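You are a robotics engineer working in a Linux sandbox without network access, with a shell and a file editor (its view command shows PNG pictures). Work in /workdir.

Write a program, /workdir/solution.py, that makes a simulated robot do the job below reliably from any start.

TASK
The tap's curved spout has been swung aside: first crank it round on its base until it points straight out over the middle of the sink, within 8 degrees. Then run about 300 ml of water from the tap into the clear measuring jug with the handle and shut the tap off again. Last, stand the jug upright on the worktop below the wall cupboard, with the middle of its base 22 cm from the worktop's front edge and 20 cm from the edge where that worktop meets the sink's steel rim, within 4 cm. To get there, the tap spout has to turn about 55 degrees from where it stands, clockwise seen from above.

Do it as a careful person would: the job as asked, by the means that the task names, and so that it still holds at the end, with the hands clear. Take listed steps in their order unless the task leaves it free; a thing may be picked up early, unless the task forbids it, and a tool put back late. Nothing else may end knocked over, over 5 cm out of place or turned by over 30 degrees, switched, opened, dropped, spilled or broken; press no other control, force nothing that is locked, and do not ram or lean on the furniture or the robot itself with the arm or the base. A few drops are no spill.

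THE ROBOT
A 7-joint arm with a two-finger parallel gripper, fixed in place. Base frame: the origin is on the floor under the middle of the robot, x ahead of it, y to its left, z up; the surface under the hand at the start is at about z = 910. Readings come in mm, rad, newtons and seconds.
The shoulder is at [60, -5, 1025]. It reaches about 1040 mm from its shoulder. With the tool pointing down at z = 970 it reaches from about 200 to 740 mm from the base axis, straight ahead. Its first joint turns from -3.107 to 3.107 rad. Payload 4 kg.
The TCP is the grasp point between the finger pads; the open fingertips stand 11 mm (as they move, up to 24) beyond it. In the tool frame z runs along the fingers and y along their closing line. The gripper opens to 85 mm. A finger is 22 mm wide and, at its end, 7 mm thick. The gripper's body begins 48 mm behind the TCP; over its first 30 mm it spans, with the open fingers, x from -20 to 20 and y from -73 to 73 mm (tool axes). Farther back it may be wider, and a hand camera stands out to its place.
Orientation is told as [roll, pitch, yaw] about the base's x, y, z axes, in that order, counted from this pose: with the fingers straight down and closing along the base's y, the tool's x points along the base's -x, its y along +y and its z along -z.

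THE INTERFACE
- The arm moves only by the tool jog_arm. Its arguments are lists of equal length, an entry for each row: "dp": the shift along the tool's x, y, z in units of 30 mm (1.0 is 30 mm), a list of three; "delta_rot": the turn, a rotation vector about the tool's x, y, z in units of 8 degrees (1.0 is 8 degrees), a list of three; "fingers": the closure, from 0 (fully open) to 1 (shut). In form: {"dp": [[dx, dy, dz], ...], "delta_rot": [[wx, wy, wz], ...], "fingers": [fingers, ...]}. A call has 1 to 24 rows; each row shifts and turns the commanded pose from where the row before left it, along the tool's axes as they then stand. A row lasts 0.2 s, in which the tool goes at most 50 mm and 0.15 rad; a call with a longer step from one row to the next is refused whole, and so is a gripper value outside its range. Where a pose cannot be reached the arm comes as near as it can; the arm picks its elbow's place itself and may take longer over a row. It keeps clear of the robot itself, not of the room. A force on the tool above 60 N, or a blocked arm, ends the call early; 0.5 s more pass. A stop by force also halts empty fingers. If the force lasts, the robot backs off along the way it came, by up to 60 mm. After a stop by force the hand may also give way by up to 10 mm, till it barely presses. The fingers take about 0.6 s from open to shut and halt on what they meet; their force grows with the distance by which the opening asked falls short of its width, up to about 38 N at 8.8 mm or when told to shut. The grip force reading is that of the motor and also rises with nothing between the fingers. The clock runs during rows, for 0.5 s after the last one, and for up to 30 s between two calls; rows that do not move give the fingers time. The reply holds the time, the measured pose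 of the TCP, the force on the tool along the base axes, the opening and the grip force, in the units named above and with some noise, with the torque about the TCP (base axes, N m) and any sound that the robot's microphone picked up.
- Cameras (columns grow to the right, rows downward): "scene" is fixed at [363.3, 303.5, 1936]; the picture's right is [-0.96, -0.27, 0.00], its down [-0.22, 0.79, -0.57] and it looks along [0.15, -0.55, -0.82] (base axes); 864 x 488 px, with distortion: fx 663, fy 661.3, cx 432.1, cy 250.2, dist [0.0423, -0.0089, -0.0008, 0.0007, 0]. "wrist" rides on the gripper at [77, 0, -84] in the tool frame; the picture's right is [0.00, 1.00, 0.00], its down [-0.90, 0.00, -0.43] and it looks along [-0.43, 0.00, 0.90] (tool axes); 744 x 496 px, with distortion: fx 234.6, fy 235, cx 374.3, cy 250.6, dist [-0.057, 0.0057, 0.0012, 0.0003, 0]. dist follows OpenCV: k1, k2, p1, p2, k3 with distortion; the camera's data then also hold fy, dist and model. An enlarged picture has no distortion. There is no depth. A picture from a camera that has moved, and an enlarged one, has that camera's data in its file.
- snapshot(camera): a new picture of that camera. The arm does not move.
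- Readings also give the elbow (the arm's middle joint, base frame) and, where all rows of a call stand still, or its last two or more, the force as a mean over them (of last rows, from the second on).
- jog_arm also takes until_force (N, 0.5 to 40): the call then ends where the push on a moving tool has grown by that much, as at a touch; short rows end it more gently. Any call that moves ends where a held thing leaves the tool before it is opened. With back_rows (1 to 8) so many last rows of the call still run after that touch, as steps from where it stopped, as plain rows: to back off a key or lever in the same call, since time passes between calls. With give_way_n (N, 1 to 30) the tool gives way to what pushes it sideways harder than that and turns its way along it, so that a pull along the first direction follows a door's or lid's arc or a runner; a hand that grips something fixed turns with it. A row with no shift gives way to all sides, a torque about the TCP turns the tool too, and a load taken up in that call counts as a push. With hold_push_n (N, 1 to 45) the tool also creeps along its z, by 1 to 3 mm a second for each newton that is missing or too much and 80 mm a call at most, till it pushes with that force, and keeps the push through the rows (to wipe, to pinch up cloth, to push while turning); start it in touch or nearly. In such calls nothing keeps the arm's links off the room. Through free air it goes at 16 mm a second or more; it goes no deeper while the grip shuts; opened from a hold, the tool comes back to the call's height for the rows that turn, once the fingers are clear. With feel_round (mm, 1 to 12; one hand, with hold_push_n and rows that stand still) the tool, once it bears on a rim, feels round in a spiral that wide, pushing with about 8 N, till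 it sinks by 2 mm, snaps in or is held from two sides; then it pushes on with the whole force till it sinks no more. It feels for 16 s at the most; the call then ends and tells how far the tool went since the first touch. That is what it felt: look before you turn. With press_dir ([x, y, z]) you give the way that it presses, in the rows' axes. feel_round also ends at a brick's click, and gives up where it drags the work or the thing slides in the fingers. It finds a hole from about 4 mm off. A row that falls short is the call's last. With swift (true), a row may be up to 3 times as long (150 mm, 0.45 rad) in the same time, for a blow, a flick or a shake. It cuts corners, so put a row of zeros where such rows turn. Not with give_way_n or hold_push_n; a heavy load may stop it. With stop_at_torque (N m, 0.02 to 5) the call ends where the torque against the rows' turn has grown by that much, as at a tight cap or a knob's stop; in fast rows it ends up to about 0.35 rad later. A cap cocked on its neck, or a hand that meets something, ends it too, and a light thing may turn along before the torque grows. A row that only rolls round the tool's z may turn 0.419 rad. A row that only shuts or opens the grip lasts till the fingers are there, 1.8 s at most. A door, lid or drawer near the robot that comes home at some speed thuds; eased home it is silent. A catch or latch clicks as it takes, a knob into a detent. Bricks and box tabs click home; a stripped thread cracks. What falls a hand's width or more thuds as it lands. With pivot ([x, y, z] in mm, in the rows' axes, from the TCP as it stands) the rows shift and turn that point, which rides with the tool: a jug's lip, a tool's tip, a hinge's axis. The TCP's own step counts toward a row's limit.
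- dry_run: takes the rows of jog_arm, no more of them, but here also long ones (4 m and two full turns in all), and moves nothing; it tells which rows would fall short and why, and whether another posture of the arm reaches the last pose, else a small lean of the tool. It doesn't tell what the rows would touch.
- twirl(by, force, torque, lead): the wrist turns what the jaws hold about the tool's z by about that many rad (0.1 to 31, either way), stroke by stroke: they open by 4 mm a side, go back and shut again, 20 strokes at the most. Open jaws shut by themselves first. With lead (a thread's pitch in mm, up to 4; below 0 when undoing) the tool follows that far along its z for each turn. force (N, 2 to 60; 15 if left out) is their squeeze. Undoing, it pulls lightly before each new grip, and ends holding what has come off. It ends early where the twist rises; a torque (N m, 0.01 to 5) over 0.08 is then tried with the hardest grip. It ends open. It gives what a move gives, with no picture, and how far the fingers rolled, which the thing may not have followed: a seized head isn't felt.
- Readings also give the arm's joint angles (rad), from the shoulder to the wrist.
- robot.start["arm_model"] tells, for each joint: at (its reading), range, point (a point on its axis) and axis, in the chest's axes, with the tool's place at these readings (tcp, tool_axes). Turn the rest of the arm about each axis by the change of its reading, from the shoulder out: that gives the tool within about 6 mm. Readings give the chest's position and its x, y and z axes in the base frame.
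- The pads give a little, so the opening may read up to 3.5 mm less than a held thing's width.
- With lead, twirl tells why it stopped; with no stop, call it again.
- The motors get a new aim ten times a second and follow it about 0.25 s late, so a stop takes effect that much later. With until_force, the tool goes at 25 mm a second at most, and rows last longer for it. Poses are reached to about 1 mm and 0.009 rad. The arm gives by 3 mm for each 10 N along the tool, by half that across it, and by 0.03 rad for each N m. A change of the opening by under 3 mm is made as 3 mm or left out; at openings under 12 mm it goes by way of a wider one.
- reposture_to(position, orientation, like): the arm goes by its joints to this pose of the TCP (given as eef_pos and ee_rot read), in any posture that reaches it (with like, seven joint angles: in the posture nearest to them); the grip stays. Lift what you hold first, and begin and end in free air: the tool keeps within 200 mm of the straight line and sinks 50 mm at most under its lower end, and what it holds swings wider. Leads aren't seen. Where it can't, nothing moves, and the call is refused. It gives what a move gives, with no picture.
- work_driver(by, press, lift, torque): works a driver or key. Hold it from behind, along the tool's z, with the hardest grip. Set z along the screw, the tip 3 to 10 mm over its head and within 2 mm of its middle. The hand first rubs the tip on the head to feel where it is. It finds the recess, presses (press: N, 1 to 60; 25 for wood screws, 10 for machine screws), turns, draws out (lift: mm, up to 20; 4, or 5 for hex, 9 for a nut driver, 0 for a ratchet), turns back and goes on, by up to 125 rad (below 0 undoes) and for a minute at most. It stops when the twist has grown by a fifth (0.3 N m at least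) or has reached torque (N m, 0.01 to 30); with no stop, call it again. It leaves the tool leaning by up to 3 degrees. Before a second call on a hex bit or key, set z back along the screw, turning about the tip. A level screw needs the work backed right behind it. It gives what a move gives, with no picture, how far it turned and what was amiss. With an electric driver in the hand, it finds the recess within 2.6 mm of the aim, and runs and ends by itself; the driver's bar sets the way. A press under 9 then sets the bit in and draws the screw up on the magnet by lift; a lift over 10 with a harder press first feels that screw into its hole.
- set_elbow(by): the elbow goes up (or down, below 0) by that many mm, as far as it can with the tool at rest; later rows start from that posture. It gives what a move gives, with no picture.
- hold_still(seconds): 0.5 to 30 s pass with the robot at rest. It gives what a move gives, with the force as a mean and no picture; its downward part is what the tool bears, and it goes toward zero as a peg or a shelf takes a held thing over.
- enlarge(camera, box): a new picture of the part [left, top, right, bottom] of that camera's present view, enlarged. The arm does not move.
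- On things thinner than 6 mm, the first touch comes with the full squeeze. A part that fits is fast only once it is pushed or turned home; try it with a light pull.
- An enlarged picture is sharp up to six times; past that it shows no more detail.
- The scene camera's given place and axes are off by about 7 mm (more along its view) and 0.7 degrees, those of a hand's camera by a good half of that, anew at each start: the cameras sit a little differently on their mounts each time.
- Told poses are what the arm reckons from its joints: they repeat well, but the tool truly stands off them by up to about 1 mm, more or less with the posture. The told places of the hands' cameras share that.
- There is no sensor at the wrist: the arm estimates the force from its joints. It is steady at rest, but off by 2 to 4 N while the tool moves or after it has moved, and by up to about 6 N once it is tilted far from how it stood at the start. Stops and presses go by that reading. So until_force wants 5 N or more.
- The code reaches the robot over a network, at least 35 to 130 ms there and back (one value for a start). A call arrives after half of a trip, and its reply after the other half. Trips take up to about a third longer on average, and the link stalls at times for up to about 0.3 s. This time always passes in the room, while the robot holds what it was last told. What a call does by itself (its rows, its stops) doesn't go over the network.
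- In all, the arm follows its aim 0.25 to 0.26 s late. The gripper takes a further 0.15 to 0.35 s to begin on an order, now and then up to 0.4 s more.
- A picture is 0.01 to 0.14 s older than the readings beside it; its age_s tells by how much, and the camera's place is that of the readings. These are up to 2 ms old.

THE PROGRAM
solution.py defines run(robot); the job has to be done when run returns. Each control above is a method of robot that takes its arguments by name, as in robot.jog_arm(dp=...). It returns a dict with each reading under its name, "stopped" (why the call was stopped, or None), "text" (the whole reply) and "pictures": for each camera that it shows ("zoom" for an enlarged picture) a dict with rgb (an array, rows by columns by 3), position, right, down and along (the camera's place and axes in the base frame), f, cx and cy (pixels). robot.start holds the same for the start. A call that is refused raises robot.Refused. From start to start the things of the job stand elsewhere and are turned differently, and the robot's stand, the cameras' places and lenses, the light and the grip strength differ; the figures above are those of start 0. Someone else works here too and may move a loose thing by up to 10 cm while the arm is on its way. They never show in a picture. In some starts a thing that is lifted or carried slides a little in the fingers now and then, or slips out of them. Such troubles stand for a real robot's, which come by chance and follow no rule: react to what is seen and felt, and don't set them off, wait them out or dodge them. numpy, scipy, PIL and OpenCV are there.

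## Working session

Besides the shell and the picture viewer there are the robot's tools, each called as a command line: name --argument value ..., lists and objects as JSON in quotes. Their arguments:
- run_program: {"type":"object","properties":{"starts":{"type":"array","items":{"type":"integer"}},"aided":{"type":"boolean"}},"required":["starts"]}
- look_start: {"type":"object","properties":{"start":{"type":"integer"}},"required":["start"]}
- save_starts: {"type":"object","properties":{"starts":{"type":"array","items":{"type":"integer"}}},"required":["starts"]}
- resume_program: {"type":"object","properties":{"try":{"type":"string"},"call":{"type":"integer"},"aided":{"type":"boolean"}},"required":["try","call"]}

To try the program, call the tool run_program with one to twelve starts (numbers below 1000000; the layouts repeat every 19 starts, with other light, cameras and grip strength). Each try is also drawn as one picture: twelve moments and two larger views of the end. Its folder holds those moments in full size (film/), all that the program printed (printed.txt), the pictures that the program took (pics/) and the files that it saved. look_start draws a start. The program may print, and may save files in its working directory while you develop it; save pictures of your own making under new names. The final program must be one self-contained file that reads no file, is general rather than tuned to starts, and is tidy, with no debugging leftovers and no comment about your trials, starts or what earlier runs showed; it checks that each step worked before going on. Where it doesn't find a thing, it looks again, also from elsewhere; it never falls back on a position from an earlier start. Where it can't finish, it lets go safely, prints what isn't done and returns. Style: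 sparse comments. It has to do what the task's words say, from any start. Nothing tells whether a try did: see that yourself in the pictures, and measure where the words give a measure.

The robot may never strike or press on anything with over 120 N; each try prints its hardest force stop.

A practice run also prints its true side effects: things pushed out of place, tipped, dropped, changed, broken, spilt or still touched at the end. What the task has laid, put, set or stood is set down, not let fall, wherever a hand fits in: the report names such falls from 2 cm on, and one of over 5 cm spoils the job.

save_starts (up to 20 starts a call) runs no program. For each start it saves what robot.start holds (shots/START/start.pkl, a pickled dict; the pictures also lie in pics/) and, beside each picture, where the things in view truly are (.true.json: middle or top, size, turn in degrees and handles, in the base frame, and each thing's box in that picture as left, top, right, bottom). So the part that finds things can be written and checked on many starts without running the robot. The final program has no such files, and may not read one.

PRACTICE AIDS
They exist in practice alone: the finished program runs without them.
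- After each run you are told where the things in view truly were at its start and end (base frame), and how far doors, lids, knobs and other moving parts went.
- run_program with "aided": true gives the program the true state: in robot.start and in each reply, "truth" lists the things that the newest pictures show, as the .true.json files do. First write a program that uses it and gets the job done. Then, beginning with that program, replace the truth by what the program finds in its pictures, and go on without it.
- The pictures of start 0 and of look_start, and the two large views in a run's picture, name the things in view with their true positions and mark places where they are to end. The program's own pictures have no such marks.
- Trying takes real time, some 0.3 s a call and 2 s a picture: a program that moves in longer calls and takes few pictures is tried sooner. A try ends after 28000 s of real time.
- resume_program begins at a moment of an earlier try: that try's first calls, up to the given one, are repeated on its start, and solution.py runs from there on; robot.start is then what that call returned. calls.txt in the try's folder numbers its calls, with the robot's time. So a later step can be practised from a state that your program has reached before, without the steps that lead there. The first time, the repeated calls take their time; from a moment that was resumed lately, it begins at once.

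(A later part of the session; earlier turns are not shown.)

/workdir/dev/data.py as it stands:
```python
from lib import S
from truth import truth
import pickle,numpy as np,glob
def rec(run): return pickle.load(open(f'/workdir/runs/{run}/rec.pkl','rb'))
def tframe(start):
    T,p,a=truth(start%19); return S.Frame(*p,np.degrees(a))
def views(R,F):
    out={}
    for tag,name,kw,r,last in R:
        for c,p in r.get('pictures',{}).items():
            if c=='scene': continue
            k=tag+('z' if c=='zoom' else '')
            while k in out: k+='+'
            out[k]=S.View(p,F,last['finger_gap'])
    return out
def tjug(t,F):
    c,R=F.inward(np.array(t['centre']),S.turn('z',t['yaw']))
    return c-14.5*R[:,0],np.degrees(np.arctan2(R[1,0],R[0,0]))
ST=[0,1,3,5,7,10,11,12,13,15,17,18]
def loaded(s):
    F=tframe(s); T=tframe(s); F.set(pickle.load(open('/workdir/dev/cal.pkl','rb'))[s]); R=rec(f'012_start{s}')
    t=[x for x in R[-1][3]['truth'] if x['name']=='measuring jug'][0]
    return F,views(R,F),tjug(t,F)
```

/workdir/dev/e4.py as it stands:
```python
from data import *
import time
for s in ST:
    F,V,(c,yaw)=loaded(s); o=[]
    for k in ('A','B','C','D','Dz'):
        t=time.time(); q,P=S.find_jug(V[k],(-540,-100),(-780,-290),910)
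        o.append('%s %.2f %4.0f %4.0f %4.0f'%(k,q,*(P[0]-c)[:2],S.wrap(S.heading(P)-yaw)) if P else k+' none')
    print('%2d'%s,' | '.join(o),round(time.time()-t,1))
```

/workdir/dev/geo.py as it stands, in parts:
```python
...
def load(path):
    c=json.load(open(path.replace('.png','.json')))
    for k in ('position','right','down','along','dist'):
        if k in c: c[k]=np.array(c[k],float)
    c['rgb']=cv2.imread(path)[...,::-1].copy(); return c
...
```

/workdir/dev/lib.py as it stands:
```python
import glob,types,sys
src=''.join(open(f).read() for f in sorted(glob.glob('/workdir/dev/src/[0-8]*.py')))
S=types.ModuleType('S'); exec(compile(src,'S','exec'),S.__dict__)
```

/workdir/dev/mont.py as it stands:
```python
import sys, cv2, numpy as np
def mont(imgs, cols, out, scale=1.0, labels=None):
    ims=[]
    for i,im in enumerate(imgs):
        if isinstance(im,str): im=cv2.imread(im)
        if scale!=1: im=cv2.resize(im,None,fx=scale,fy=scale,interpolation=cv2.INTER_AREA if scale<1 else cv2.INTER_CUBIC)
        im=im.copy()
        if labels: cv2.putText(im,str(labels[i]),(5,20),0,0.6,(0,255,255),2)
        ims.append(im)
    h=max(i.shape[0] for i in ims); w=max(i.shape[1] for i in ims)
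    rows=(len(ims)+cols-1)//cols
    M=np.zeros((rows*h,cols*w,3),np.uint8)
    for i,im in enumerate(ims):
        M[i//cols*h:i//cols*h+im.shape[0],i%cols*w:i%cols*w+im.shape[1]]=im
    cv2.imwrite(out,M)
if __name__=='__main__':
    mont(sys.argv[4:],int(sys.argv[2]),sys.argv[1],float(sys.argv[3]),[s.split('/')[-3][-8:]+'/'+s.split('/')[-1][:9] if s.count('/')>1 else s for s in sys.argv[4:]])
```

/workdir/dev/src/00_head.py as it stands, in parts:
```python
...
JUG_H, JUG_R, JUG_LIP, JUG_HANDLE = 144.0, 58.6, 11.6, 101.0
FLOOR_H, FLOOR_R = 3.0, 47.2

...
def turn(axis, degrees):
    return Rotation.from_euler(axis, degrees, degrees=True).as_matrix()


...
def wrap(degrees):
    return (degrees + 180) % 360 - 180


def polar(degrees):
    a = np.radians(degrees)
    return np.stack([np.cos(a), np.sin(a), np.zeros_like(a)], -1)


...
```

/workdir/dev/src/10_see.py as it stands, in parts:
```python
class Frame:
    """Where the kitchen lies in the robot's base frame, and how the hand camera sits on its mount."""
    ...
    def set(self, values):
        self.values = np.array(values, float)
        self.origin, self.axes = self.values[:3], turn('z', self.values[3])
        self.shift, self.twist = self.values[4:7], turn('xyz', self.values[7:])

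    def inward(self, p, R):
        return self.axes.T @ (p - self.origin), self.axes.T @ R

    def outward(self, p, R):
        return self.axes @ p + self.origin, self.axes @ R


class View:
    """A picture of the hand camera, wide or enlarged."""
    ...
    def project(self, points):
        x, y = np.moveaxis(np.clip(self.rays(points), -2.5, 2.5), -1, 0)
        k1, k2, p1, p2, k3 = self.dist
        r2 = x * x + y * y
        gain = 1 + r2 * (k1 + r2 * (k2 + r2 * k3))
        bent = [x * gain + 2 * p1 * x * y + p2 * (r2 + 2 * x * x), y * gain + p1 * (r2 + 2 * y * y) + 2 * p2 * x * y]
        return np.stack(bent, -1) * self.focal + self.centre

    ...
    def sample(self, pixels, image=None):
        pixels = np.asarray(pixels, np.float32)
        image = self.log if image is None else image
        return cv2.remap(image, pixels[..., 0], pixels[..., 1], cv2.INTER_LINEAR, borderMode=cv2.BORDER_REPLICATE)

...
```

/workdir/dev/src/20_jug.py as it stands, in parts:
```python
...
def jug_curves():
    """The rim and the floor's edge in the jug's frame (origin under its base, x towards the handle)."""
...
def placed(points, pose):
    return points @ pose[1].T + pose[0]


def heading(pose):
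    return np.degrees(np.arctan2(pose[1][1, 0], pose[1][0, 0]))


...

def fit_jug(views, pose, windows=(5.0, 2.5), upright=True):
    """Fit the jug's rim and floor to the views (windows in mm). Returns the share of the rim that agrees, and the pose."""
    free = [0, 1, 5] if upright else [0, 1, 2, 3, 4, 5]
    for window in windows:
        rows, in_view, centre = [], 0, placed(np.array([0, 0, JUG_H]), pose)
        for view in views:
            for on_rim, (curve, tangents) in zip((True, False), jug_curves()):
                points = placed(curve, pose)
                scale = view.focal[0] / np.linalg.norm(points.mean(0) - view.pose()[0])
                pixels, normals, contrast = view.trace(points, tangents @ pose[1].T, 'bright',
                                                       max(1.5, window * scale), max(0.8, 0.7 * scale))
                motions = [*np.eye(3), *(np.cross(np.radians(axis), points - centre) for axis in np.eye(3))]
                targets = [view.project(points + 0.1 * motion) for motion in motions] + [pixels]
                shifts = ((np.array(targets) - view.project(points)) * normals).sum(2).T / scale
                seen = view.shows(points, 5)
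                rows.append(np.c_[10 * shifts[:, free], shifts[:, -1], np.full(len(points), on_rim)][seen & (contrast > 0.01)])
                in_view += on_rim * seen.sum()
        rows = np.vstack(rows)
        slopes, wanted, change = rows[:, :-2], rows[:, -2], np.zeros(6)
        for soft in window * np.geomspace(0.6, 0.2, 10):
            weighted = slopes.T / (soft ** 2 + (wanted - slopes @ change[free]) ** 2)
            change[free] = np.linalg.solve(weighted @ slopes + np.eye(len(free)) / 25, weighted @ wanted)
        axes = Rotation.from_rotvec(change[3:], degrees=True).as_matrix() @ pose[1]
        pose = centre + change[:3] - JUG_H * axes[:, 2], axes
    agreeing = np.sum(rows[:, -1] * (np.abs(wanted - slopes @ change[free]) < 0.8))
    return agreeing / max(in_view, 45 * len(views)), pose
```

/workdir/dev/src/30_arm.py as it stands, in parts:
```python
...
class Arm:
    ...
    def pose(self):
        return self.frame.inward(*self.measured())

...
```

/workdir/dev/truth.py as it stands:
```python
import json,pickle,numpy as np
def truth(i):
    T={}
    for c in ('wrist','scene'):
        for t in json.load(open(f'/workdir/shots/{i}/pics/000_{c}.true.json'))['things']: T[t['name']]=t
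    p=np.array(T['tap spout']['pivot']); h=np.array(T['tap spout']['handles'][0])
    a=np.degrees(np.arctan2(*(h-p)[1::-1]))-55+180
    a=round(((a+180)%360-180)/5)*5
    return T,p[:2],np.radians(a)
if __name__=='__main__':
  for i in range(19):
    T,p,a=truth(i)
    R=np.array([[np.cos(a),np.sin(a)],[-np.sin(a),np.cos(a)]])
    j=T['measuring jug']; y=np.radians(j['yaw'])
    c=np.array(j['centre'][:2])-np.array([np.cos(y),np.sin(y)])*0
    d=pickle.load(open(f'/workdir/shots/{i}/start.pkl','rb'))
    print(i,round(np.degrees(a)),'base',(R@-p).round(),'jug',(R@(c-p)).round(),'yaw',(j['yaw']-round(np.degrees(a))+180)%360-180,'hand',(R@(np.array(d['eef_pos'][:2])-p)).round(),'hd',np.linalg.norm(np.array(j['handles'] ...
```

View /workdir/view/a.png

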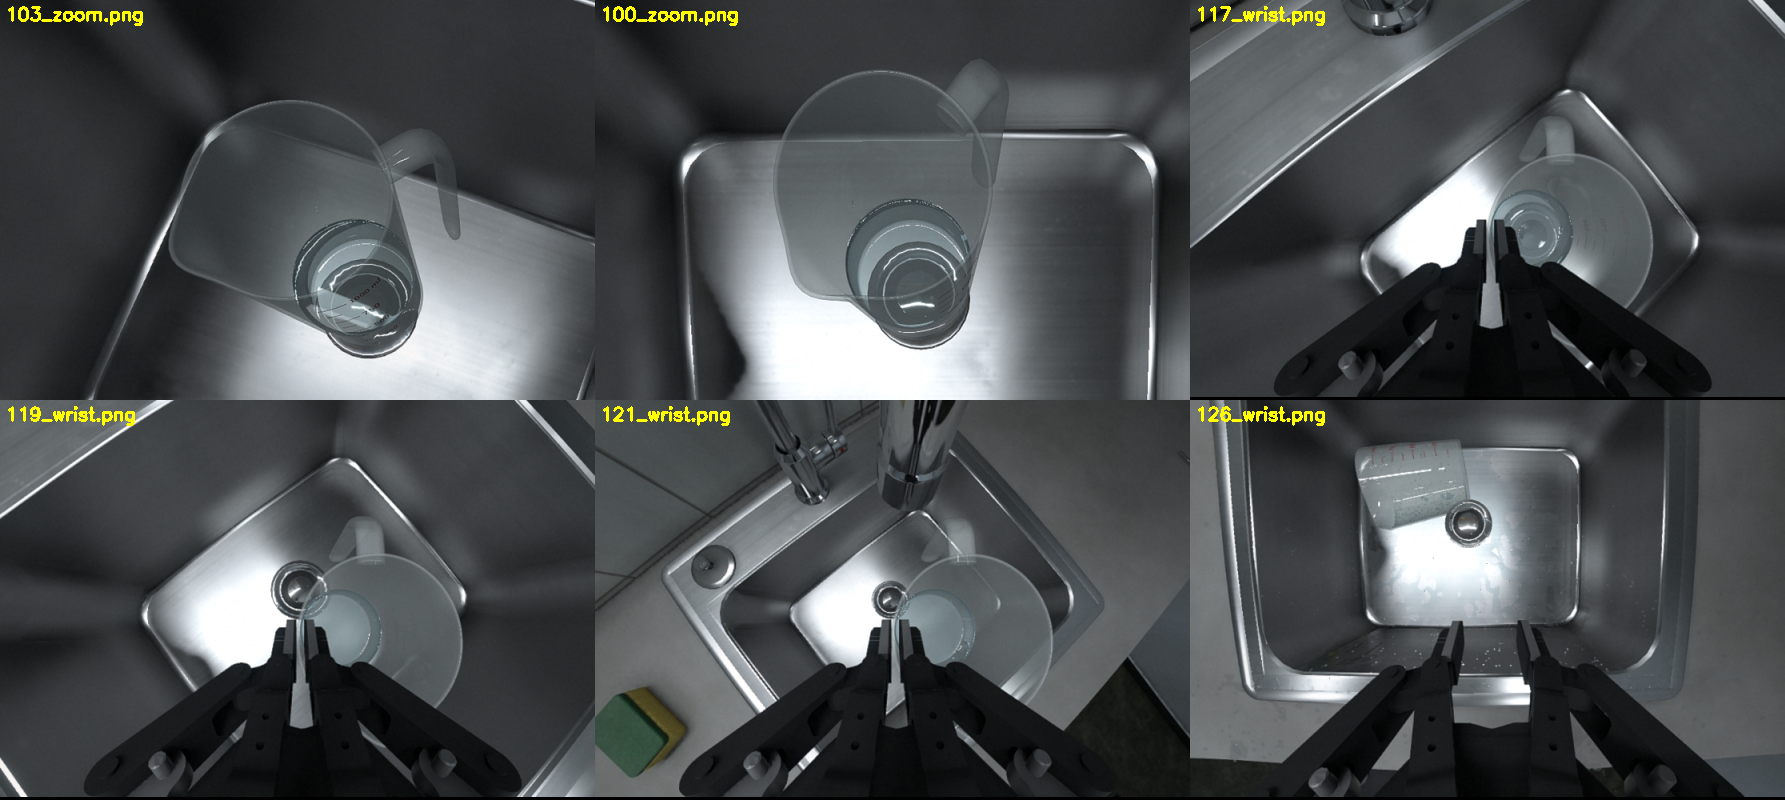

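```bash
cd /workdir; cat > dev/slide.py <<'E'
import sys; sys.path.insert(0,'/workdir/dev')
from data import *
for run in sys.argv[1:]:
    print(run)
    for tag,name,kw,r,last in rec(run):
        if name=='snapshot' and last['finger_gap']<12 or name=='jog_arm' and kw['fingers'][-1]==1 and len(kw['dp'])==1:
            T=[t for t in r.get('truth',[]) if t['name']=='measuring jug']
            p=np.array(last['eef_pos']); R=S.turn('xyz',np.degrees(last['ee_rot']))@S.DOWN
            if T and name=='snapshot':
                t=T[0]; W=S.turn('z',S.heading((p,R)))
                print(tag,last['time_s'],'rel',(W.T@(t['centre']-p)).round(),'tilt',t['tilt'],'yaw',round(S.wrap(t['yaw']-S.heading((p,R)))),'foot',t['foot_top_z'],'top-tcp',round(t['foot_top_z'][1]-p[2]),'gap',last['finger_gap'],last['gripper_force'],'handtilt',round(np.degrees(np.arccos(-R[2,2]))))
            elif name=='jog_arm': print(tag,'shut',last['time_s'],p,last['finger_gap'],last['gripper_force'])
E
python3 dev/slide.py 013_start0 014_start0 014_start7 014_start13; python3 - <<'E'
import pickle
R=pickle.load(open('/workdir/runs/014_start7/rec.pkl','rb'))
n=0
for tag,name,kw,r,last in R:
    if name in('note','start'): continue
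    n+=1
    if n in (93,94,95,97,99): print(r['torque'],r['ee_rot'],r['text'].split('\n')[-1][:100])
E
```

```text
013_start0
spout shut 27.6 [ 670.3 -236.3 1152.2] 22.4 37.9
in shut 56.6 [ 431.6 -434.2 1039. ] 5.7 36.6
in 57.8 rel [ 15.  59. -55.] tilt 1 yaw 14 foot [948.0, 1096.0] top-tcp 19 gap 5.7 36.1 handtilt 26
in 62.8 rel [ 15.  58. -57.] tilt 0 yaw 14 foot [947.0, 1093.0] top-tcp 16 gap 5.7 36.1 handtilt 25
in 65.7 rel [ 22.  58. -54.] tilt 6 yaw 14 foot [777.0, 942.0] top-tcp 29 gap 5.2 35.8 handtilt 26
in 67.7 rel [ 16.  59. -55.] tilt 0 yaw 14 foot [767.0, 913.0] top-tcp 18 gap 5.2 36.0 handtilt 20
014_start0
spout shut 31.7 [ 669.2 -237.2 1150.9] 22.9 37.7
in shut 61.4 [ 436.8 -448.3 1037. ] 6.0 36.9
in 62.6 rel [ 14.  57. -54.] tilt 1 yaw 0 foot [945.0, 1093.0] top-tcp 20 gap 6.0 36.6 handtilt 26
in 67.1 rel [ 16.  56. -54.] tilt 0 yaw 0 foot [946.0, 1092.0] top-tcp 19 gap 6.0 36.9 handtilt 25
in 69.9 rel [ 15.  56. -54.] tilt 0 yaw 0 foot [781.0, 926.0] top-tcp 18 gap 6.0 37.1 handtilt 25
in 71.8 rel [ 15.  56. -55.] tilt 0 yaw 0 foot [765.0, 911.0] top-tcp 18 gap 6.0 37.0 handtilt 25
x shut 101.3 [ 776.7 -145.2 1050. ] 11.2 37.7
x shut 129.0 [ 776.4 -145.1 1049.5] 11.2 38.2
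out shut 158.2 [ 617.3 -135.9  867.1] 6.0 36.9
out 159.3 rel [ 13.  49. -54.] tilt 0 yaw -24 foot [765.0, 910.0] top-tcp 18 gap 6.0 36.9 handtilt 25
out 161.5 rel [ 15.  46. -58.] tilt 3 yaw -25 foot [776.0, 931.0] top-tcp 20 gap 6.0 37.6 handtilt 25
out 164.2 rel [ 15.  47. -57.] tilt 2 yaw -25 foot [944.0, 1097.0] top-tcp 20 gap 5.7 37.2 handtilt 26
out 169.9 rel [ 14.  48. -56.] tilt 2 yaw -25 foot [946.0, 1096.0] top-tcp 19 gap 5.7 36.6 handtilt 26
014_start7
spout shut 30.4 [ 709.7  306.1 1151.5] 22.8 26.9
in shut 61.6 [ 662.8 -162.3 1039.8] 6.0 26.1
in 62.8 rel [ 12.  46. -57.] tilt 1 yaw -44 foot [945.0, 1093.0] top-tcp 17 gap 6.0 26.5 handtilt 25
in 68.3 rel [ 14.  44. -60.] tilt 4 yaw -49 foot [939.0, 1098.0] top-tcp 20 gap 5.5 25.2 handtilt 25
in 71.2 rel [ 12.  44. -60.] tilt 2 yaw -50 foot [775.0, 926.0] top-tcp 15 gap 5.3 25.3 handtilt 21
in 73.3 rel [ 10.  45. -61.] tilt 0 yaw -50 foot [765.0, 910.0] top-tcp 11 gap 5.3 24.8 handtilt 19
x shut 97.5 [ 720.9  445.9 1052. ] 11.3 27.1
x shut 125.1 [ 720.6  445.8 1051.9] 11.3 26.7
out shut 155.4 [529.1 416.4 870.3] 7.2 27.2
out 156.8 rel [ 19. -58. -81.] tilt 1 yaw -1 foot [740.0, 888.0] top-tcp -7 gap 5.5 25.8 handtilt 31
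out 158.7 rel [ 19. -58. -80.] tilt 1 yaw -1 foot [755.0, 903.0] top-tcp -6 gap 5.5 25.8 handtilt 31
out 161.5 rel [ 19. -57. -84.] tilt 1 yaw 0 foot [916.0, 1064.0] top-tcp -10 gap 5.5 25.7 handtilt 31
014_start13
spout shut 28.0 [ 708.1  376.8 1152.2] 22.9 33.0
in shut 58.1 [ 769.8   10.9 1036.9] 5.9 32.6
in 59.3 rel [-14.  52. -54.] tilt 1 yaw -164 foot [945.0, 1093.0] top-tcp 20 gap 5.9 31.8 handtilt 26
in 64.4 rel [-14.  51. -54.] tilt 0 yaw -165 foot [944.0, 1090.0] top-tcp 19 gap 5.9 31.8 handtilt 25
in 67.0 rel [-14.  50. -55.] tilt 0 yaw -164 foot [779.0, 924.0] top-tcp 18 gap 5.9 32.3 handtilt 25
in 68.9 rel [-14.  50. -54.] tilt 0 yaw -164 foot [763.0, 908.0] top-tcp 18 gap 5.9 32.5 handtilt 25
[-0.23, -0.1, -0.04] [0.079, 0.529, -3.004] chest axes: [[1.0, 0.0, 0.0], [0.0, 1.0, 0.0], [0.0, 0.0, 1.0]]
[-0.07, -0.04, -0.16] [0.073, 0.527, -3.005] chest axes: [[1.0, 0.0, 0.0], [0.0, 1.0, 0.0], [0.0, 0.0, 1.0]]
[0.19, -0.1, -0.03] [0.064, 0.538, -3.009] chest axes: [[1.0, 0.0, -0.0001], [0.0, 1.0, -0.0001], [0.0001, 0.0001, 1.0]]
[0.21, 0.16, -0.11] [0.068, 0.534, -3.007] chest axes: [[1.0, 0.0, -0.0001], [0.0, 1.0, 0.0], [0.0001, 0.0, 1.0]]
[0.04, 0.05, -0.22] [0.068, 0.536, -3.009] chest axes: [[1.0, 0.0, -0.0001], [0.0, 1.0, 0.0], [0.0001, 0.0, 1.0]]
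```

```bash
cd /workdir; cat > dev/joints.py <<'E'
import sys,pickle,numpy as np
np.set_printoptions(suppress=True,precision=2,linewidth=200)
R=pickle.load(open(f'/workdir/runs/{sys.argv[1]}/rec.pkl','rb')); n=0
for tag,name,kw,r,last in R:
    if name=='note': continue
    n+=name!='start'
    if 'joint angles' in r and (name!='jog_arm' or len(kw['dp'])>5): print(n,tag,name[:3],np.array(r['joint angles']),np.array(r['elbow']).round(),np.array(r['eef_pos']).round())
print([ (j['range']) for j in R[0][3]['arm_model']['joints']] if 'joints' in R[0][3]['arm_model'] else R[0][3]['arm_model'])
E
python3 dev/joints.py 014_start13;  python3 dev/joints.py 014_start7 | head -34
```

```text
0 start sta [ 2.26 -0.28  1.5   1.14  0.31  2.    2.51] [ 138.  -77. 1431.] [ 364.   97. 1256.]
1 survey rep [ 0.94  0.01  0.28  1.29 -0.05  1.42  0.11] [  67.   -0. 1446.] [ 394.  282. 1251.]
3 survey jog [ 0.75 -0.19 -0.34  1.88  0.73  0.76 -1.04] [   5.  -59. 1438.] [ 380.  324. 1220.]
5 survey jog [ 0.55  0.13  0.64  1.56 -0.93  1.03  1.25] [ 115.   26. 1441.] [ 585.  188. 1220.]
8 spout jog [ 0.38  0.6   0.49  0.94 -1.13  1.36  1.29] [ 285.   82. 1371.] [ 683.  312. 1207.]
9 spout jog [ 0.45  0.7   0.46  0.92 -1.15  1.22  1.29] [ 309.  114. 1344.] [ 708.  378. 1152.]
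11 spout jog [ 1.79  0.62  1.42  1.53 -0.49  0.61 -0.16] [  17.  247. 1363.] [ 544.  428. 1152.]
13 spout jog [ 1.83  0.23  0.97  1.55  0.49  0.76 -0.92] [  41.  102. 1433.] [ 476.  408. 1208.]
16 spout jog [ 2.32 -0.97  1.02  1.56  1.06  1.13 -0.19] [ 299. -247. 1268.] [ 586.  189. 1220.]
18 in jog [ 2.19 -0.56  1.23  1.53  0.97  1.35 -0.81] [ 195. -171. 1385.] [ 558.   89. 1200.]
22 in jog [ 2.63 -0.84  1.7   0.97  1.1   1.48 -0.66] [ 336. -141. 1310.] [ 727.   12. 1128.]
24 in jog [ 2.63 -0.9   1.73  1.01  1.14  1.41 -0.68] [ 351. -147. 1291.] [ 747.   10. 1087.]
26 in jog [ 2.65 -0.97  1.77  1.04  1.19  1.33 -0.7 ] [ 371. -150. 1266.] [ 770.   11. 1037.]
30 in jog [ 2.88 -0.94  1.42  1.41  1.    1.35 -0.21] [ 388.  -77. 1277.] [ 527.  338. 1071.]
32 in jog [ 2.86 -1.13  1.61  1.72  1.26  1.05 -0.4 ] [ 426.  -94. 1211.] [526. 337. 906.]
34 in jog [ 3.04 -1.21  1.68  1.42  1.26  1.09 -0.27] [ 451.  -26. 1179.] [585. 398. 890.]
37 in jog [ 2.93 -1.27  1.68  1.56  1.34  0.91 -0.37] [ 454.  -70. 1157.] [588. 387. 868.]
39 in jog [ 2.82 -1.16  1.57  1.62  1.22  0.99 -0.35] [ 428. -109. 1199.] [572. 347. 936.]
40 in jog [ 2.74 -0.8   1.47  1.85  1.03  1.17 -0.72] [ 337. -106. 1323.] [450. 281. 998.]
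46 e1 jog [ 2.59 -1.15  1.43  1.67  1.16  1.13 -0.04] [ 391. -192. 1201.] [577. 238. 968.]
53 x jog [ 3.05 -1.13  1.54  1.21  1.33  0.82 -0.29] [ 437.  -25. 1211.] [ 692.  470. 1091.]
54 x jog [ 3.06 -1.13  1.57  1.19  1.32  0.8  -0.28] [ 438.  -19. 1210.] [ 697.  475. 1084.]
{'at': [2.25968, -0.27838, 1.49522, 1.1397, 0.30683, 2.00399, 2.50682], 'range': [[-3.05433, 3.05433], [-2.19911, 2.19911], [-3.05433, 3.05433], [0.03491, 2.53073], [-3.05433, 3.05433], [-2.04204, 2.04204], [-3.05433, 3.05433]], 'point': [[60.0, 0.0, -128.4], [64.1, 3.4, 0.0], [105.8, -37.2, 202.3], [138.3, -77.4, 406.3], [286.3, 39.2, 495.7], [363.5, 96.3, 540.3], [363.6, 96.6, 372.9]], 'axis': [[0.0, 0.0, 1.0], [-0.772, -0.6356, 0.0], [-0.1746, 0.2121, -0.9615], [-0.6677, 0.6922, 0.274], [-0.7304, -0.5381, -0.4207], [-0.5931, 0.8051, 0.0], [-0.0008, -0.0006, 1.0]], 'slides': [False, False, False, False, False, False, False], 'tcp': [363.7, 96.7, 230.8], 'tool_axes': [[-1.0, -0.0001, -0.0008], [-0.0001, 1.0, 0.0006], [0.0008, 0.0006, -1.0]]}
0 start sta [ 0.77  0.07  0.28  1.1  -0.02  1.97  2.64] [  87.   19. 1444.] [ 338.  165. 1256.]
1 survey rep [ 0.7  -0.09  0.21  1.39 -0.11  1.43  0.3 ] [  35.  -28. 1444.] [ 392.  211. 1249.]
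3 survey jog [ 0.5  -0.37 -0.29  1.98  0.35  0.63 -0.57] [ -71.  -78. 1417.] [ 380.  252. 1219.]
5 survey jog [ 0.48  0.17  0.81  1.54 -1.02  1.23  1.42] [ 132.   29. 1438.] [ 586.  118. 1219.]
7 spout jog [ 0.6  -0.25  0.55  2.02 -0.7   0.74  1.15] [ -20.  -62. 1433.] [ 457.  147. 1170.]
10 spout jog [ 0.32  0.61  0.66  0.95 -1.25  1.52  1.4 ] [ 294.   70. 1368.] [ 685.  240. 1207.]
11 spout jog [ 0.42  0.7   0.64  0.98 -1.28  1.38  1.42] [ 312.  104. 1345.] [ 710.  306. 1152.]
13 spout jog [ 1.87  0.55  1.57  1.7  -0.6   0.56  0.06] [   6.  218. 1381.] [ 543.  358. 1152.]
15 spout jog [ 1.84  1.02  2.32  1.69 -1.26  1.32  0.5 ] [ -20.  351. 1243.] [ 476.  340. 1209.]
18 spout jog [ 0.88  0.4   1.56  1.55 -1.3   1.56  1.54] [ 178.  124. 1410.] [ 584.  119. 1220.]
20 in jog [ 1.16  0.63  2.1   1.56 -1.04  1.49  0.87] [ 173.  225. 1362.] [ 556.   20. 1201.]
24 in jog [ 0.58  0.93  1.89  1.2  -1.06  1.6  -0.08] [ 353.  174. 1272.] [ 632. -131. 1129.]
26 in jog [ 0.55  0.98  1.85  1.26 -1.1   1.53 -0.04] [ 368.  174. 1253.] [ 645. -146. 1089.]
28 in jog [ 0.51  1.04  1.78  1.32 -1.17  1.44  0.02] [ 387.  168. 1231.] [ 664. -163. 1040.]
32 in jog [ 1.18  0.68  1.55  1.49 -1.12  1.59  1.38] [ 175.  245. 1347.] [ 524.  269. 1078.]
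34 in jog [ 1.15  0.91  1.41  1.75 -1.29  1.38  1.57] [ 208.  302. 1278.] [524. 268. 911.]
36 in jog [ 1.03  1.03  1.31  1.38 -1.32  1.44  1.42] [ 257.  306. 1236.] [588. 332. 899.]
39 in jog [ 1.02  1.04  1.28  1.5  -1.41  1.39  1.42] [ 260.  307. 1231.] [585. 325. 874.]
41 in jog [ 1.03  0.91  1.35  1.51 -1.31  1.46  1.42] [ 242.  282. 1279.] [574. 295. 947.]
42 in jog [ 1.48  0.72  1.8   1.96 -1.07  1.35  1.36] [  99.  281. 1336.] [448. 211. 998.]
48 e1 jog [ 0.82  0.76  1.32  1.71 -1.29  1.45  1.91] [ 270.  208. 1325.] [576. 168. 969.]
55 x jog [ 0.96  0.85  1.29  1.28 -1.68  1.29  1.28] [ 253.  258. 1296.] [ 691.  400. 1095.]
56 x jog [ 0.93  0.97  1.23  1.16 -1.74  1.21  1.22] [ 278.  275. 1257.] [ 720.  447. 1051.]
58 x jog [ 0.89  0.96  1.2   1.06 -1.64  1.22  1.12] [ 286.  266. 1260.] [ 722.  447. 1053.]
61 x jog [ 0.94  0.83  1.24  1.23 -1.59  1.27  1.22] [ 254.  248. 1304.] [ 690.  401. 1100.]
62 f0 jog [ 1.51  0.64  1.73  1.96 -1.    1.23  1.31] [  89.  254. 1360.] [448. 210. 998.]
65 f1 jog [ 0.79  0.71  1.23  1.71 -1.24  1.37  1.89] [ 262.  191. 1340.] [576. 169. 969.]
72 x jog [ 0.94  0.82  1.21  1.27 -1.61  1.23  1.28] [ 251.  245. 1309.] [ 691.  400. 1095.]
73 x jog [ 0.91  0.94  1.16  1.16 -1.68  1.16  1.23] [ 278.  265. 1269.] [ 720.  446. 1051.]
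75 x jog [ 0.89  0.95  1.18  1.07 -1.62  1.2   1.13] [ 286.  264. 1263.] [ 722.  446. 1052.]
78 x jog [ 0.93  0.82  1.22  1.23 -1.58  1.26  1.22] [ 254.  245. 1307.] [ 691.  401. 1099.]
79 g0 jog [ 1.51  0.61  1.71  1.96 -0.99  1.21  1.29] [  87.  246. 1365.] [448. 210. 998.]
82 g1 jog [ 0.79  0.7   1.21  1.71 -1.23  1.35  1.88] [ 260.  188. 1344.] [576. 168. 969.]
89 out jog [ 1.74  1.21  1.8   1.62 -1.2   1.23  0.13] [   9.  393. 1166.] [476. 413. 956.]
```

```bash
cd /workdir/dev; python3 - <<'E'
s=open('src/20_jug.py').read()
s=s.replace("for on_rim, (curve, tangents) in zip((True, False), jug_curves()):","for on_rim, (curve, tangents) in zip((True, False), jug_curves()[:1 + upright]):")
open('src/20_jug.py','w').write(s)
E
cat > h1.py <<'E'
from data import *
import sys,time
def held_fit(view,tool,expected):
    best=(0,expected)
    for drop in (0,9,18,27):
        for pitch in (0,-8,8):
            W=S.Rotation.from_rotvec(pitch*tool[1][:,1],degrees=True).as_matrix()
            guess=tool[0]+W@(expected[0]-tool[0])-[0,0,drop],W@expected[1]
            q,p=S.fit_jug([view],guess,(6,4,2),upright=False)
            if q>best[0]+0.03: best=(q,p)
        if best[0]>0.9: break
    return best
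for run in sys.argv[1:]:
    R=rec(run); print(run)
    for k,(tag,name,kw,r,last) in enumerate(R):
        if tag=='held':
            F=S.Frame(); F.set(r['frame']); _,_,_,sr,last=R[k-1]
            v=S.View(sr['pictures']['wrist'],F,last['finger_gap'])
            tool=F.inward(np.array(last['eef_pos']),S.turn('xyz',np.degrees(last['ee_rot']))@S.DOWN)
            T=[t for t in sr.get('truth',[]) if t['name']=='measuring jug']
            t0=time.time(); q,p=held_fit(v,tool,r['expected'])
            c=F.outward(S.placed(np.array([14.5,0,72.5]),p),p[1])[0]
            print('q %.2f'%q,'err',(c-T[0]['centre']).round(1),'tilt %.1f'%np.degrees(np.arccos(p[1][2,2])),T[0]['tilt'],'moved',(p[0]-r['expected'][0]).round(),round(time.time()-t0,1))
E
python3 h1.py 014_start0 014_start7 014_start13
```

```text
014_start0
q 0.94 err [-1.9 -1.9 -0.9] tilt 0.8 1 moved [-1. -1.  1.] 0.1
q 0.70 err [  2.6 -10.9   4.9] tilt 4.3 0 moved [  6. -13.   6.] 0.2
q 0.96 err [ 1.9 -4.7 -0.1] tilt 1.0 0 moved [ 2. -3.  2.] 0.1
q 0.96 err [ 1.8 -4.5  0.7] tilt 1.2 0 moved [ 2. -2.  2.] 0.1
q 0.90 err [ 1.9 -1.5 -1.6] tilt 2.0 0 moved [ 0. -0.  1.] 0.2
q 0.94 err [ 1.8 -2.5 -0.4] tilt 3.5 3 moved [ 3. -5.  1.] 0.1
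q 0.82 err [ 1.5 -2.7 -0.2] tilt 2.8 2 moved [ 4. -6.  3.] 0.2
q 0.98 err [-0.8 -0.5 -1.7] tilt 1.8 2 moved [-4.  0.  2.] 0.0
014_start7
q 1.00 err [-2.2 -0.7 -0.7] tilt 0.7 1 moved [-3.  1. -1.] 0.1
q 0.75 err [-5.2  3.6 -3.7] tilt 4.9 4 moved [ 4. 13. -4.] 0.2
q 0.96 err [ 2.5 -1.8  1.2] tilt 2.7 2 moved [ 6. -0. -1.] 0.1
q 0.90 err [-6.4  0.6 -7. ] tilt 2.8 0 moved [-7.  5. -5.] 0.1
q 1.00 err [-1.9 -3.7 -2. ] tilt 1.9 1 moved [ -4.  -2. -24.] 0.2
q 1.00 err [-1.2 -3.1 -1.4] tilt 1.2 1 moved [ -2.  -3. -24.] 0.2
q 1.00 err [-0.6 -3.7 -0.2] tilt 0.6 1 moved [  1.  -3. -27.] 0.2
014_start13
q 1.00 err [-1.  -0.7 -0.6] tilt 0.5 1 moved [-1. -2.  1.] 0.1
q 0.73 err [ 4.2 -2.   1.4] tilt 2.5 0 moved [ 5. -4.  4.] 0.3
q 0.90 err [ 1.5 -0.6 -0.2] tilt 0.8 0 moved [ 1. -1.  1.] 0.2
q 0.90 err [ 0.3  0.3 -2.1] tilt 2.4 0 moved [-1.  5. -1.] 0.1
```

```bash
cd /workdir/dev; cat >> data.py <<'E'
def level_sets(run):
    R=rec(run); out=[]; pend=[]
    for tag,name,kw,r,last in R:
        if name=='enlarge' and len(tag)==2 and tag[1].isdigit(): pend.append((tag,r['pictures']['zoom'],last['finger_gap']))
        if tag.startswith('jug'):
            F=S.Frame(); F.set(r['frame']); out+=[(t,S.View(p,F,g),r['jug']) for t,p,g in pend]; pend=[]
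    return out
E
cat > w1.py <<'E'
from data import *
import cv2,sys
from mont import mont
ims=[];lab=[]
for run in sys.argv[1:]:
  for tag,v,jug in level_sets(run):
    q,j=S.fit_jug([v],jug)
    d=j[0]-v.pose()[0]; az=np.degrees(np.arctan2(d[1],d[0]))
    th=az+np.arange(110,-110,-0.75); z=np.arange(80,-5,-0.5)
    P=j[0]+(46.5+0.079*z)[:,None,None]*S.polar(th)[None]+z[:,None,None]*[0,0,1]
    im=v.sample(v.project(P),v.rgb)[...,::-1].astype(float); im=np.clip(im*130/np.median(im),0,255).astype(np.uint8)
    for h in range(0,80,10): cv2.line(im,(0,160-2*h),(8,160-2*h),(0,0,255))
    ims.append(im); lab.append('%s %s %.2f'%(run[9:],tag,q))
mont(ims,6,'/workdir/view/a.png',1,lab)
E
python3 w1.py 014_start0 014_start7
```

```text
(no output)
```

View /workdir/view/a.png

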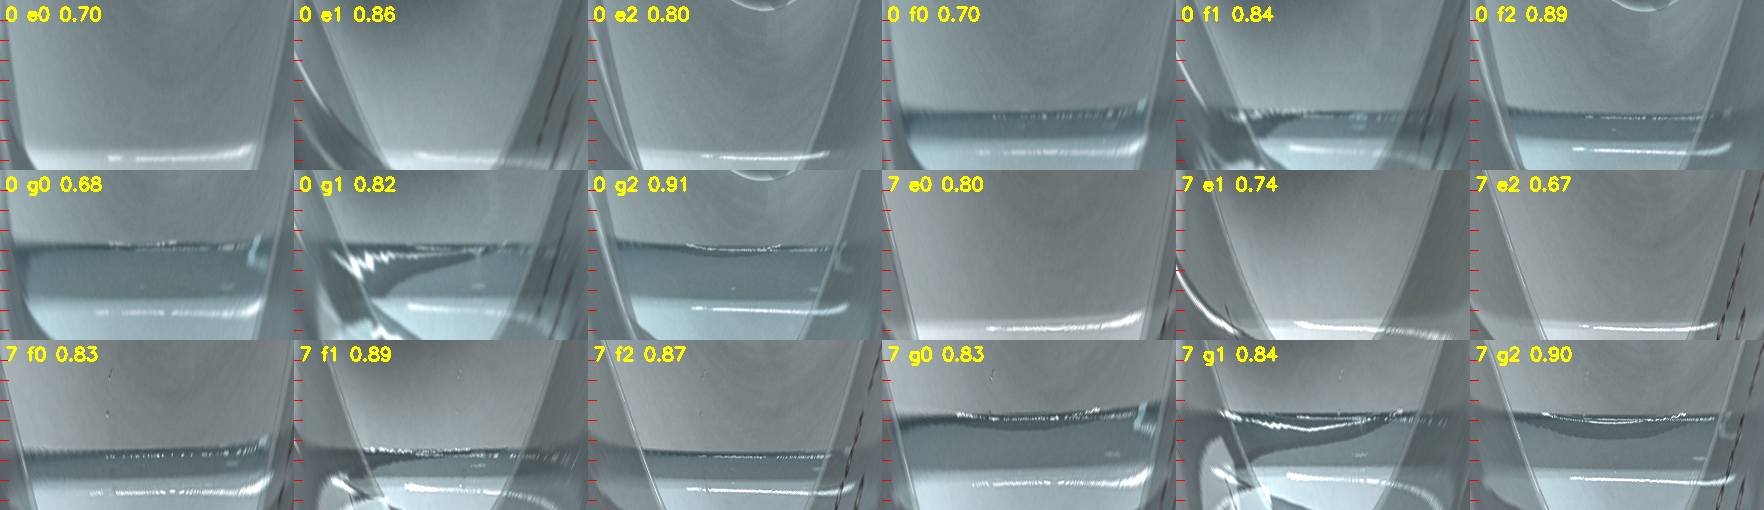

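```bash
cd /workdir/dev; cat > w2.py <<'E'
from data import *
import cv2,sys
from mont import mont
ims=[];lab=[]
def unwrap(v,j,r0):
    th=np.arange(-130,-50,0.25); z=np.arange(148,0,-0.25)
    P=S.placed((r0+0.081*z)[:,None,None]*S.polar(th)[None]+z[:,None,None]*[0,0,1],j)
    im=v.sample(v.project(P),v.rgb)[...,::-1].astype(float); im=np.clip(128+2.5*(im*128/np.median(im,(0,1))-128),0,255).astype(np.uint8)
    for h in range(0,150,10): cv2.line(im,(0,592-4*h),(8,592-4*h),(0,0,255)); cv2.putText(im,str(h),(10,596-4*h),0,0.35,(0,255,0))
    return im
for run in ('014_start7','014_start0','014_start13'):
  for tag,v,jug in level_sets(run):
    if tag in('e1','e2'):
        q,j=S.fit_jug([v],jug); ims.append(unwrap(v,j,47.9)); lab.append(run[9:]+tag)
mont(ims,6,'/workdir/view/a.png',1,lab)
E
python3 w2.py
```

```text
(no output)
```

View /workdir/view/a.png

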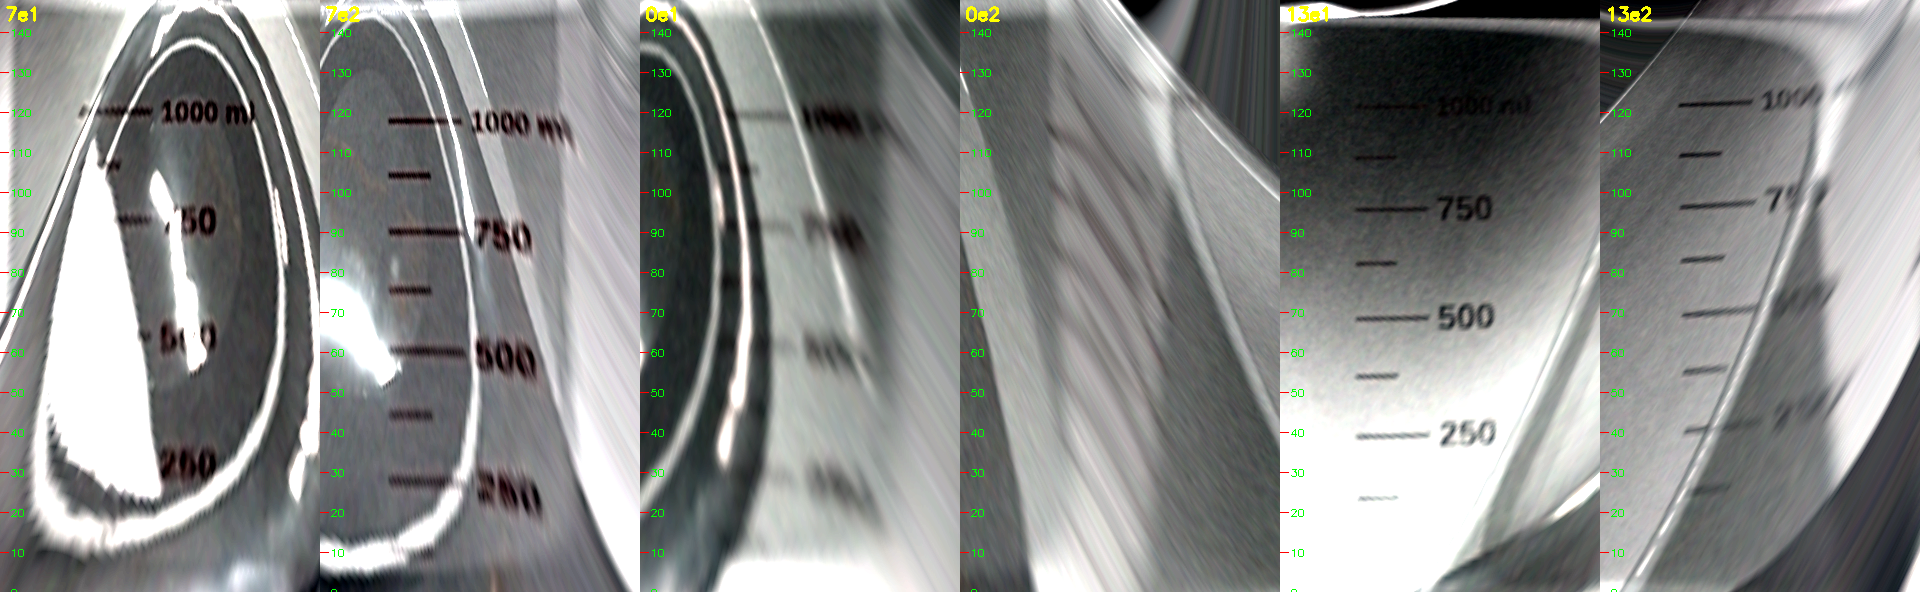

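```bash
cd /workdir/dev; python3 - <<'E'
h=open('src/00_head.py').read()
h=h.replace("FLOOR_H, FLOOR_R = 3.0, 47.2","FLOOR_H, FLOOR_R = 4.0, 47.5\nBORE_R, BORE_SLOPE = 48.0, 0.067")
open('src/00_head.py','w').write(h)
s=open('src/20_jug.py').read()
s=s.replace('''def fit_jug(views, pose, windows=(5.0, 2.5), upright=True):''','''def fit_jug(views, pose, windows=(5.0, 2.5), free=(0, 1, 5)):''')
s=s.replace("    free = [0, 1, 5] if upright else [0, 1, 2, 3, 4, 5]\n","    free = list(free)\n").replace("jug_curves()[:1 + upright]","jug_curves()[:1]")
open('src/20_jug.py','w').write(s)
E
cat > src/25_water.py <<'E'


def volume_ml(level):
    low, high = BORE_R + BORE_SLOPE * FLOOR_H, BORE_R + BORE_SLOPE * level
    return np.pi / 3 * (level - FLOOR_H) * (low * low + low * high + high * high) / 1000


def water_level(view, jug):
    """The height at which the jug's far wall turns dark and blue, and how clearly it does."""
    jug = fit_jug([view], jug, (4, 2, 1.5), free=(0, 1, 2, 5))[1]
    x, y, _ = jug[0] - view.pose()[0]
    ring = polar(np.degrees(np.arctan2(y, x)) + np.arange(-55, 56, 1.0))
    heights = np.arange(75, 6, -0.25)[:, None, None]
    wall = jug[0] + (BORE_R + BORE_SLOPE * heights) * ring + heights * [0, 0, 1]
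    red, _, blue = np.moveaxis(np.log(view.sample(view.project(wall), view.rgb.astype(np.float32)) + 8), -1, 0)
    fall = np.median(-gaussian_filter1d(gaussian_filter1d(red, 3, axis=1), 3, axis=0, order=1), axis=1) * 7.5
    tint = gaussian_filter1d(np.median(blue - red, axis=1), 8, order=1) * 20
    best = np.argmax(np.minimum(fall, 0.03 + 3 * np.maximum(tint, 0)) + 0.5 * fall)
    return heights[best, 0, 0], fall[best], tint[best]
E
cat > w3.py <<'E'
from data import *
import sys
for run in sys.argv[1:]:
  o={}
  for tag,v,jug in level_sets(run):
    z,f,t=S.water_level(v,jug); o.setdefault(tag[0],[]).append('%5.1f %3.0f %.2f %5.2f'%(z,S.volume_ml(z),f,t))
  for k in o: print(run,k,' | '.join(o[k]))
E
python3 w3.py 014_start0 014_start7 014_start13; python3 e4.py | cut -c1-130
```

```text
014_start0 e  71.8 544 0.00 -0.00 |   6.2  17 -0.00  0.00 |  73.2 557 0.01  0.00
014_start0 f  22.2 137 0.22  0.10 |  22.8 141 0.23  0.09 |  22.5 139 0.23  0.09
014_start0 g  40.8 283 0.29  0.09 |  42.0 293 0.30  0.08 |  41.8 291 0.19  0.08
014_start7 e  53.8 390 0.00 -0.00 |   6.2  17 -0.00 -0.00 |  70.2 531 0.00  0.00
014_start7 f  23.2 145 0.37  0.12 |  23.2 145 0.40  0.10 |  23.0 143 0.44  0.11
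014_start7 g  42.0 293 0.33  0.09 |  42.2 295 0.51  0.10 |  41.8 291 0.37  0.10
014_start13 e  47.8 340 0.00 -0.00 |   6.2  17 -0.00 -0.00 |  39.5 273 0.00 -0.00
 0 A 0.98    0    0   -0 | B 0.90   -2    4   -1 | C 1.00   -1    0   -0 | D 0.62    1    0   67 | Dz 0.87   -0    0   67 0.5
 1 A 1.00   -1    1   -0 | B 0.93   -1    2   -0 | C 1.00   -2   -0   -0 | D 1.00   -1   -0   -1 | Dz 1.00   -2   -0   -1 0.4
 3 A 0.98   -1    0   -1 | B 0.83   -1    3    0 | C 1.00   -1    0   -0 | D 1.00   -0    1   -0 | Dz 1.00   -1    1   -0 0.4
 5 A 1.00    1   -0    0 | B 0.69    2    1    2 | C 1.00    0   -1    0 | D 1.00   -0   -2    0 | Dz 1.00   -1   -2    0 0.4
 7 A 1.00    0   -0    1 | B 1.00    1    0    1 | C 0.99   -0    1    1 | D 1.00   -1    0    0 | Dz 1.00   -2    0    0 0.5
10 A 1.00   -2    0   -0 | B 0.94   -2    1   -0 | C 1.00   -2   -0   -0 | D 1.00   -1   -1   -1 | Dz 1.00   -2   -1   -1 0.5
11 A 0.97    1    2    0 | B 0.79    2    4   -0 | C 1.00   -0    1   -0 | D 1.00   -1    0    0 | Dz 1.00   -1    0   -0 0.5
12 A 1.00   -1    2    0 | B 0.80   -0    3   -1 | C 1.00   -1    1   -0 | D 1.00   -2    1   -0 | Dz 1.00   -2    1   -0 0.5
13 A 1.00   -1    1   -0 | B 0.77   -1    3   -1 | C 1.00   -0    1    0 | D 0.99   -1    0    0 | Dz 1.00   -1   -0    0 0.5
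15 A 0.99    1    1   -0 | B 0.78    1    2   -0 | C 1.00    0   -0   -0 | D 0.90    0   -0   -0 | Dz 0.91   -0   -1    0 0.5
17 A 0.17  123  135 -100 | B 0.77   -1    2   -1 | C 1.00   -1   -0   -1 | D 1.00   -1   -0   -1 | Dz 0.97   -1   -0   -0 0.5
18 A 0.99   -1    1   -0 | B 0.94   -0    2    0 | C 1.00   -1    1   -0 | D 1.00   -0    0    1 | Dz 1.00   -1    0    1 0.5
```

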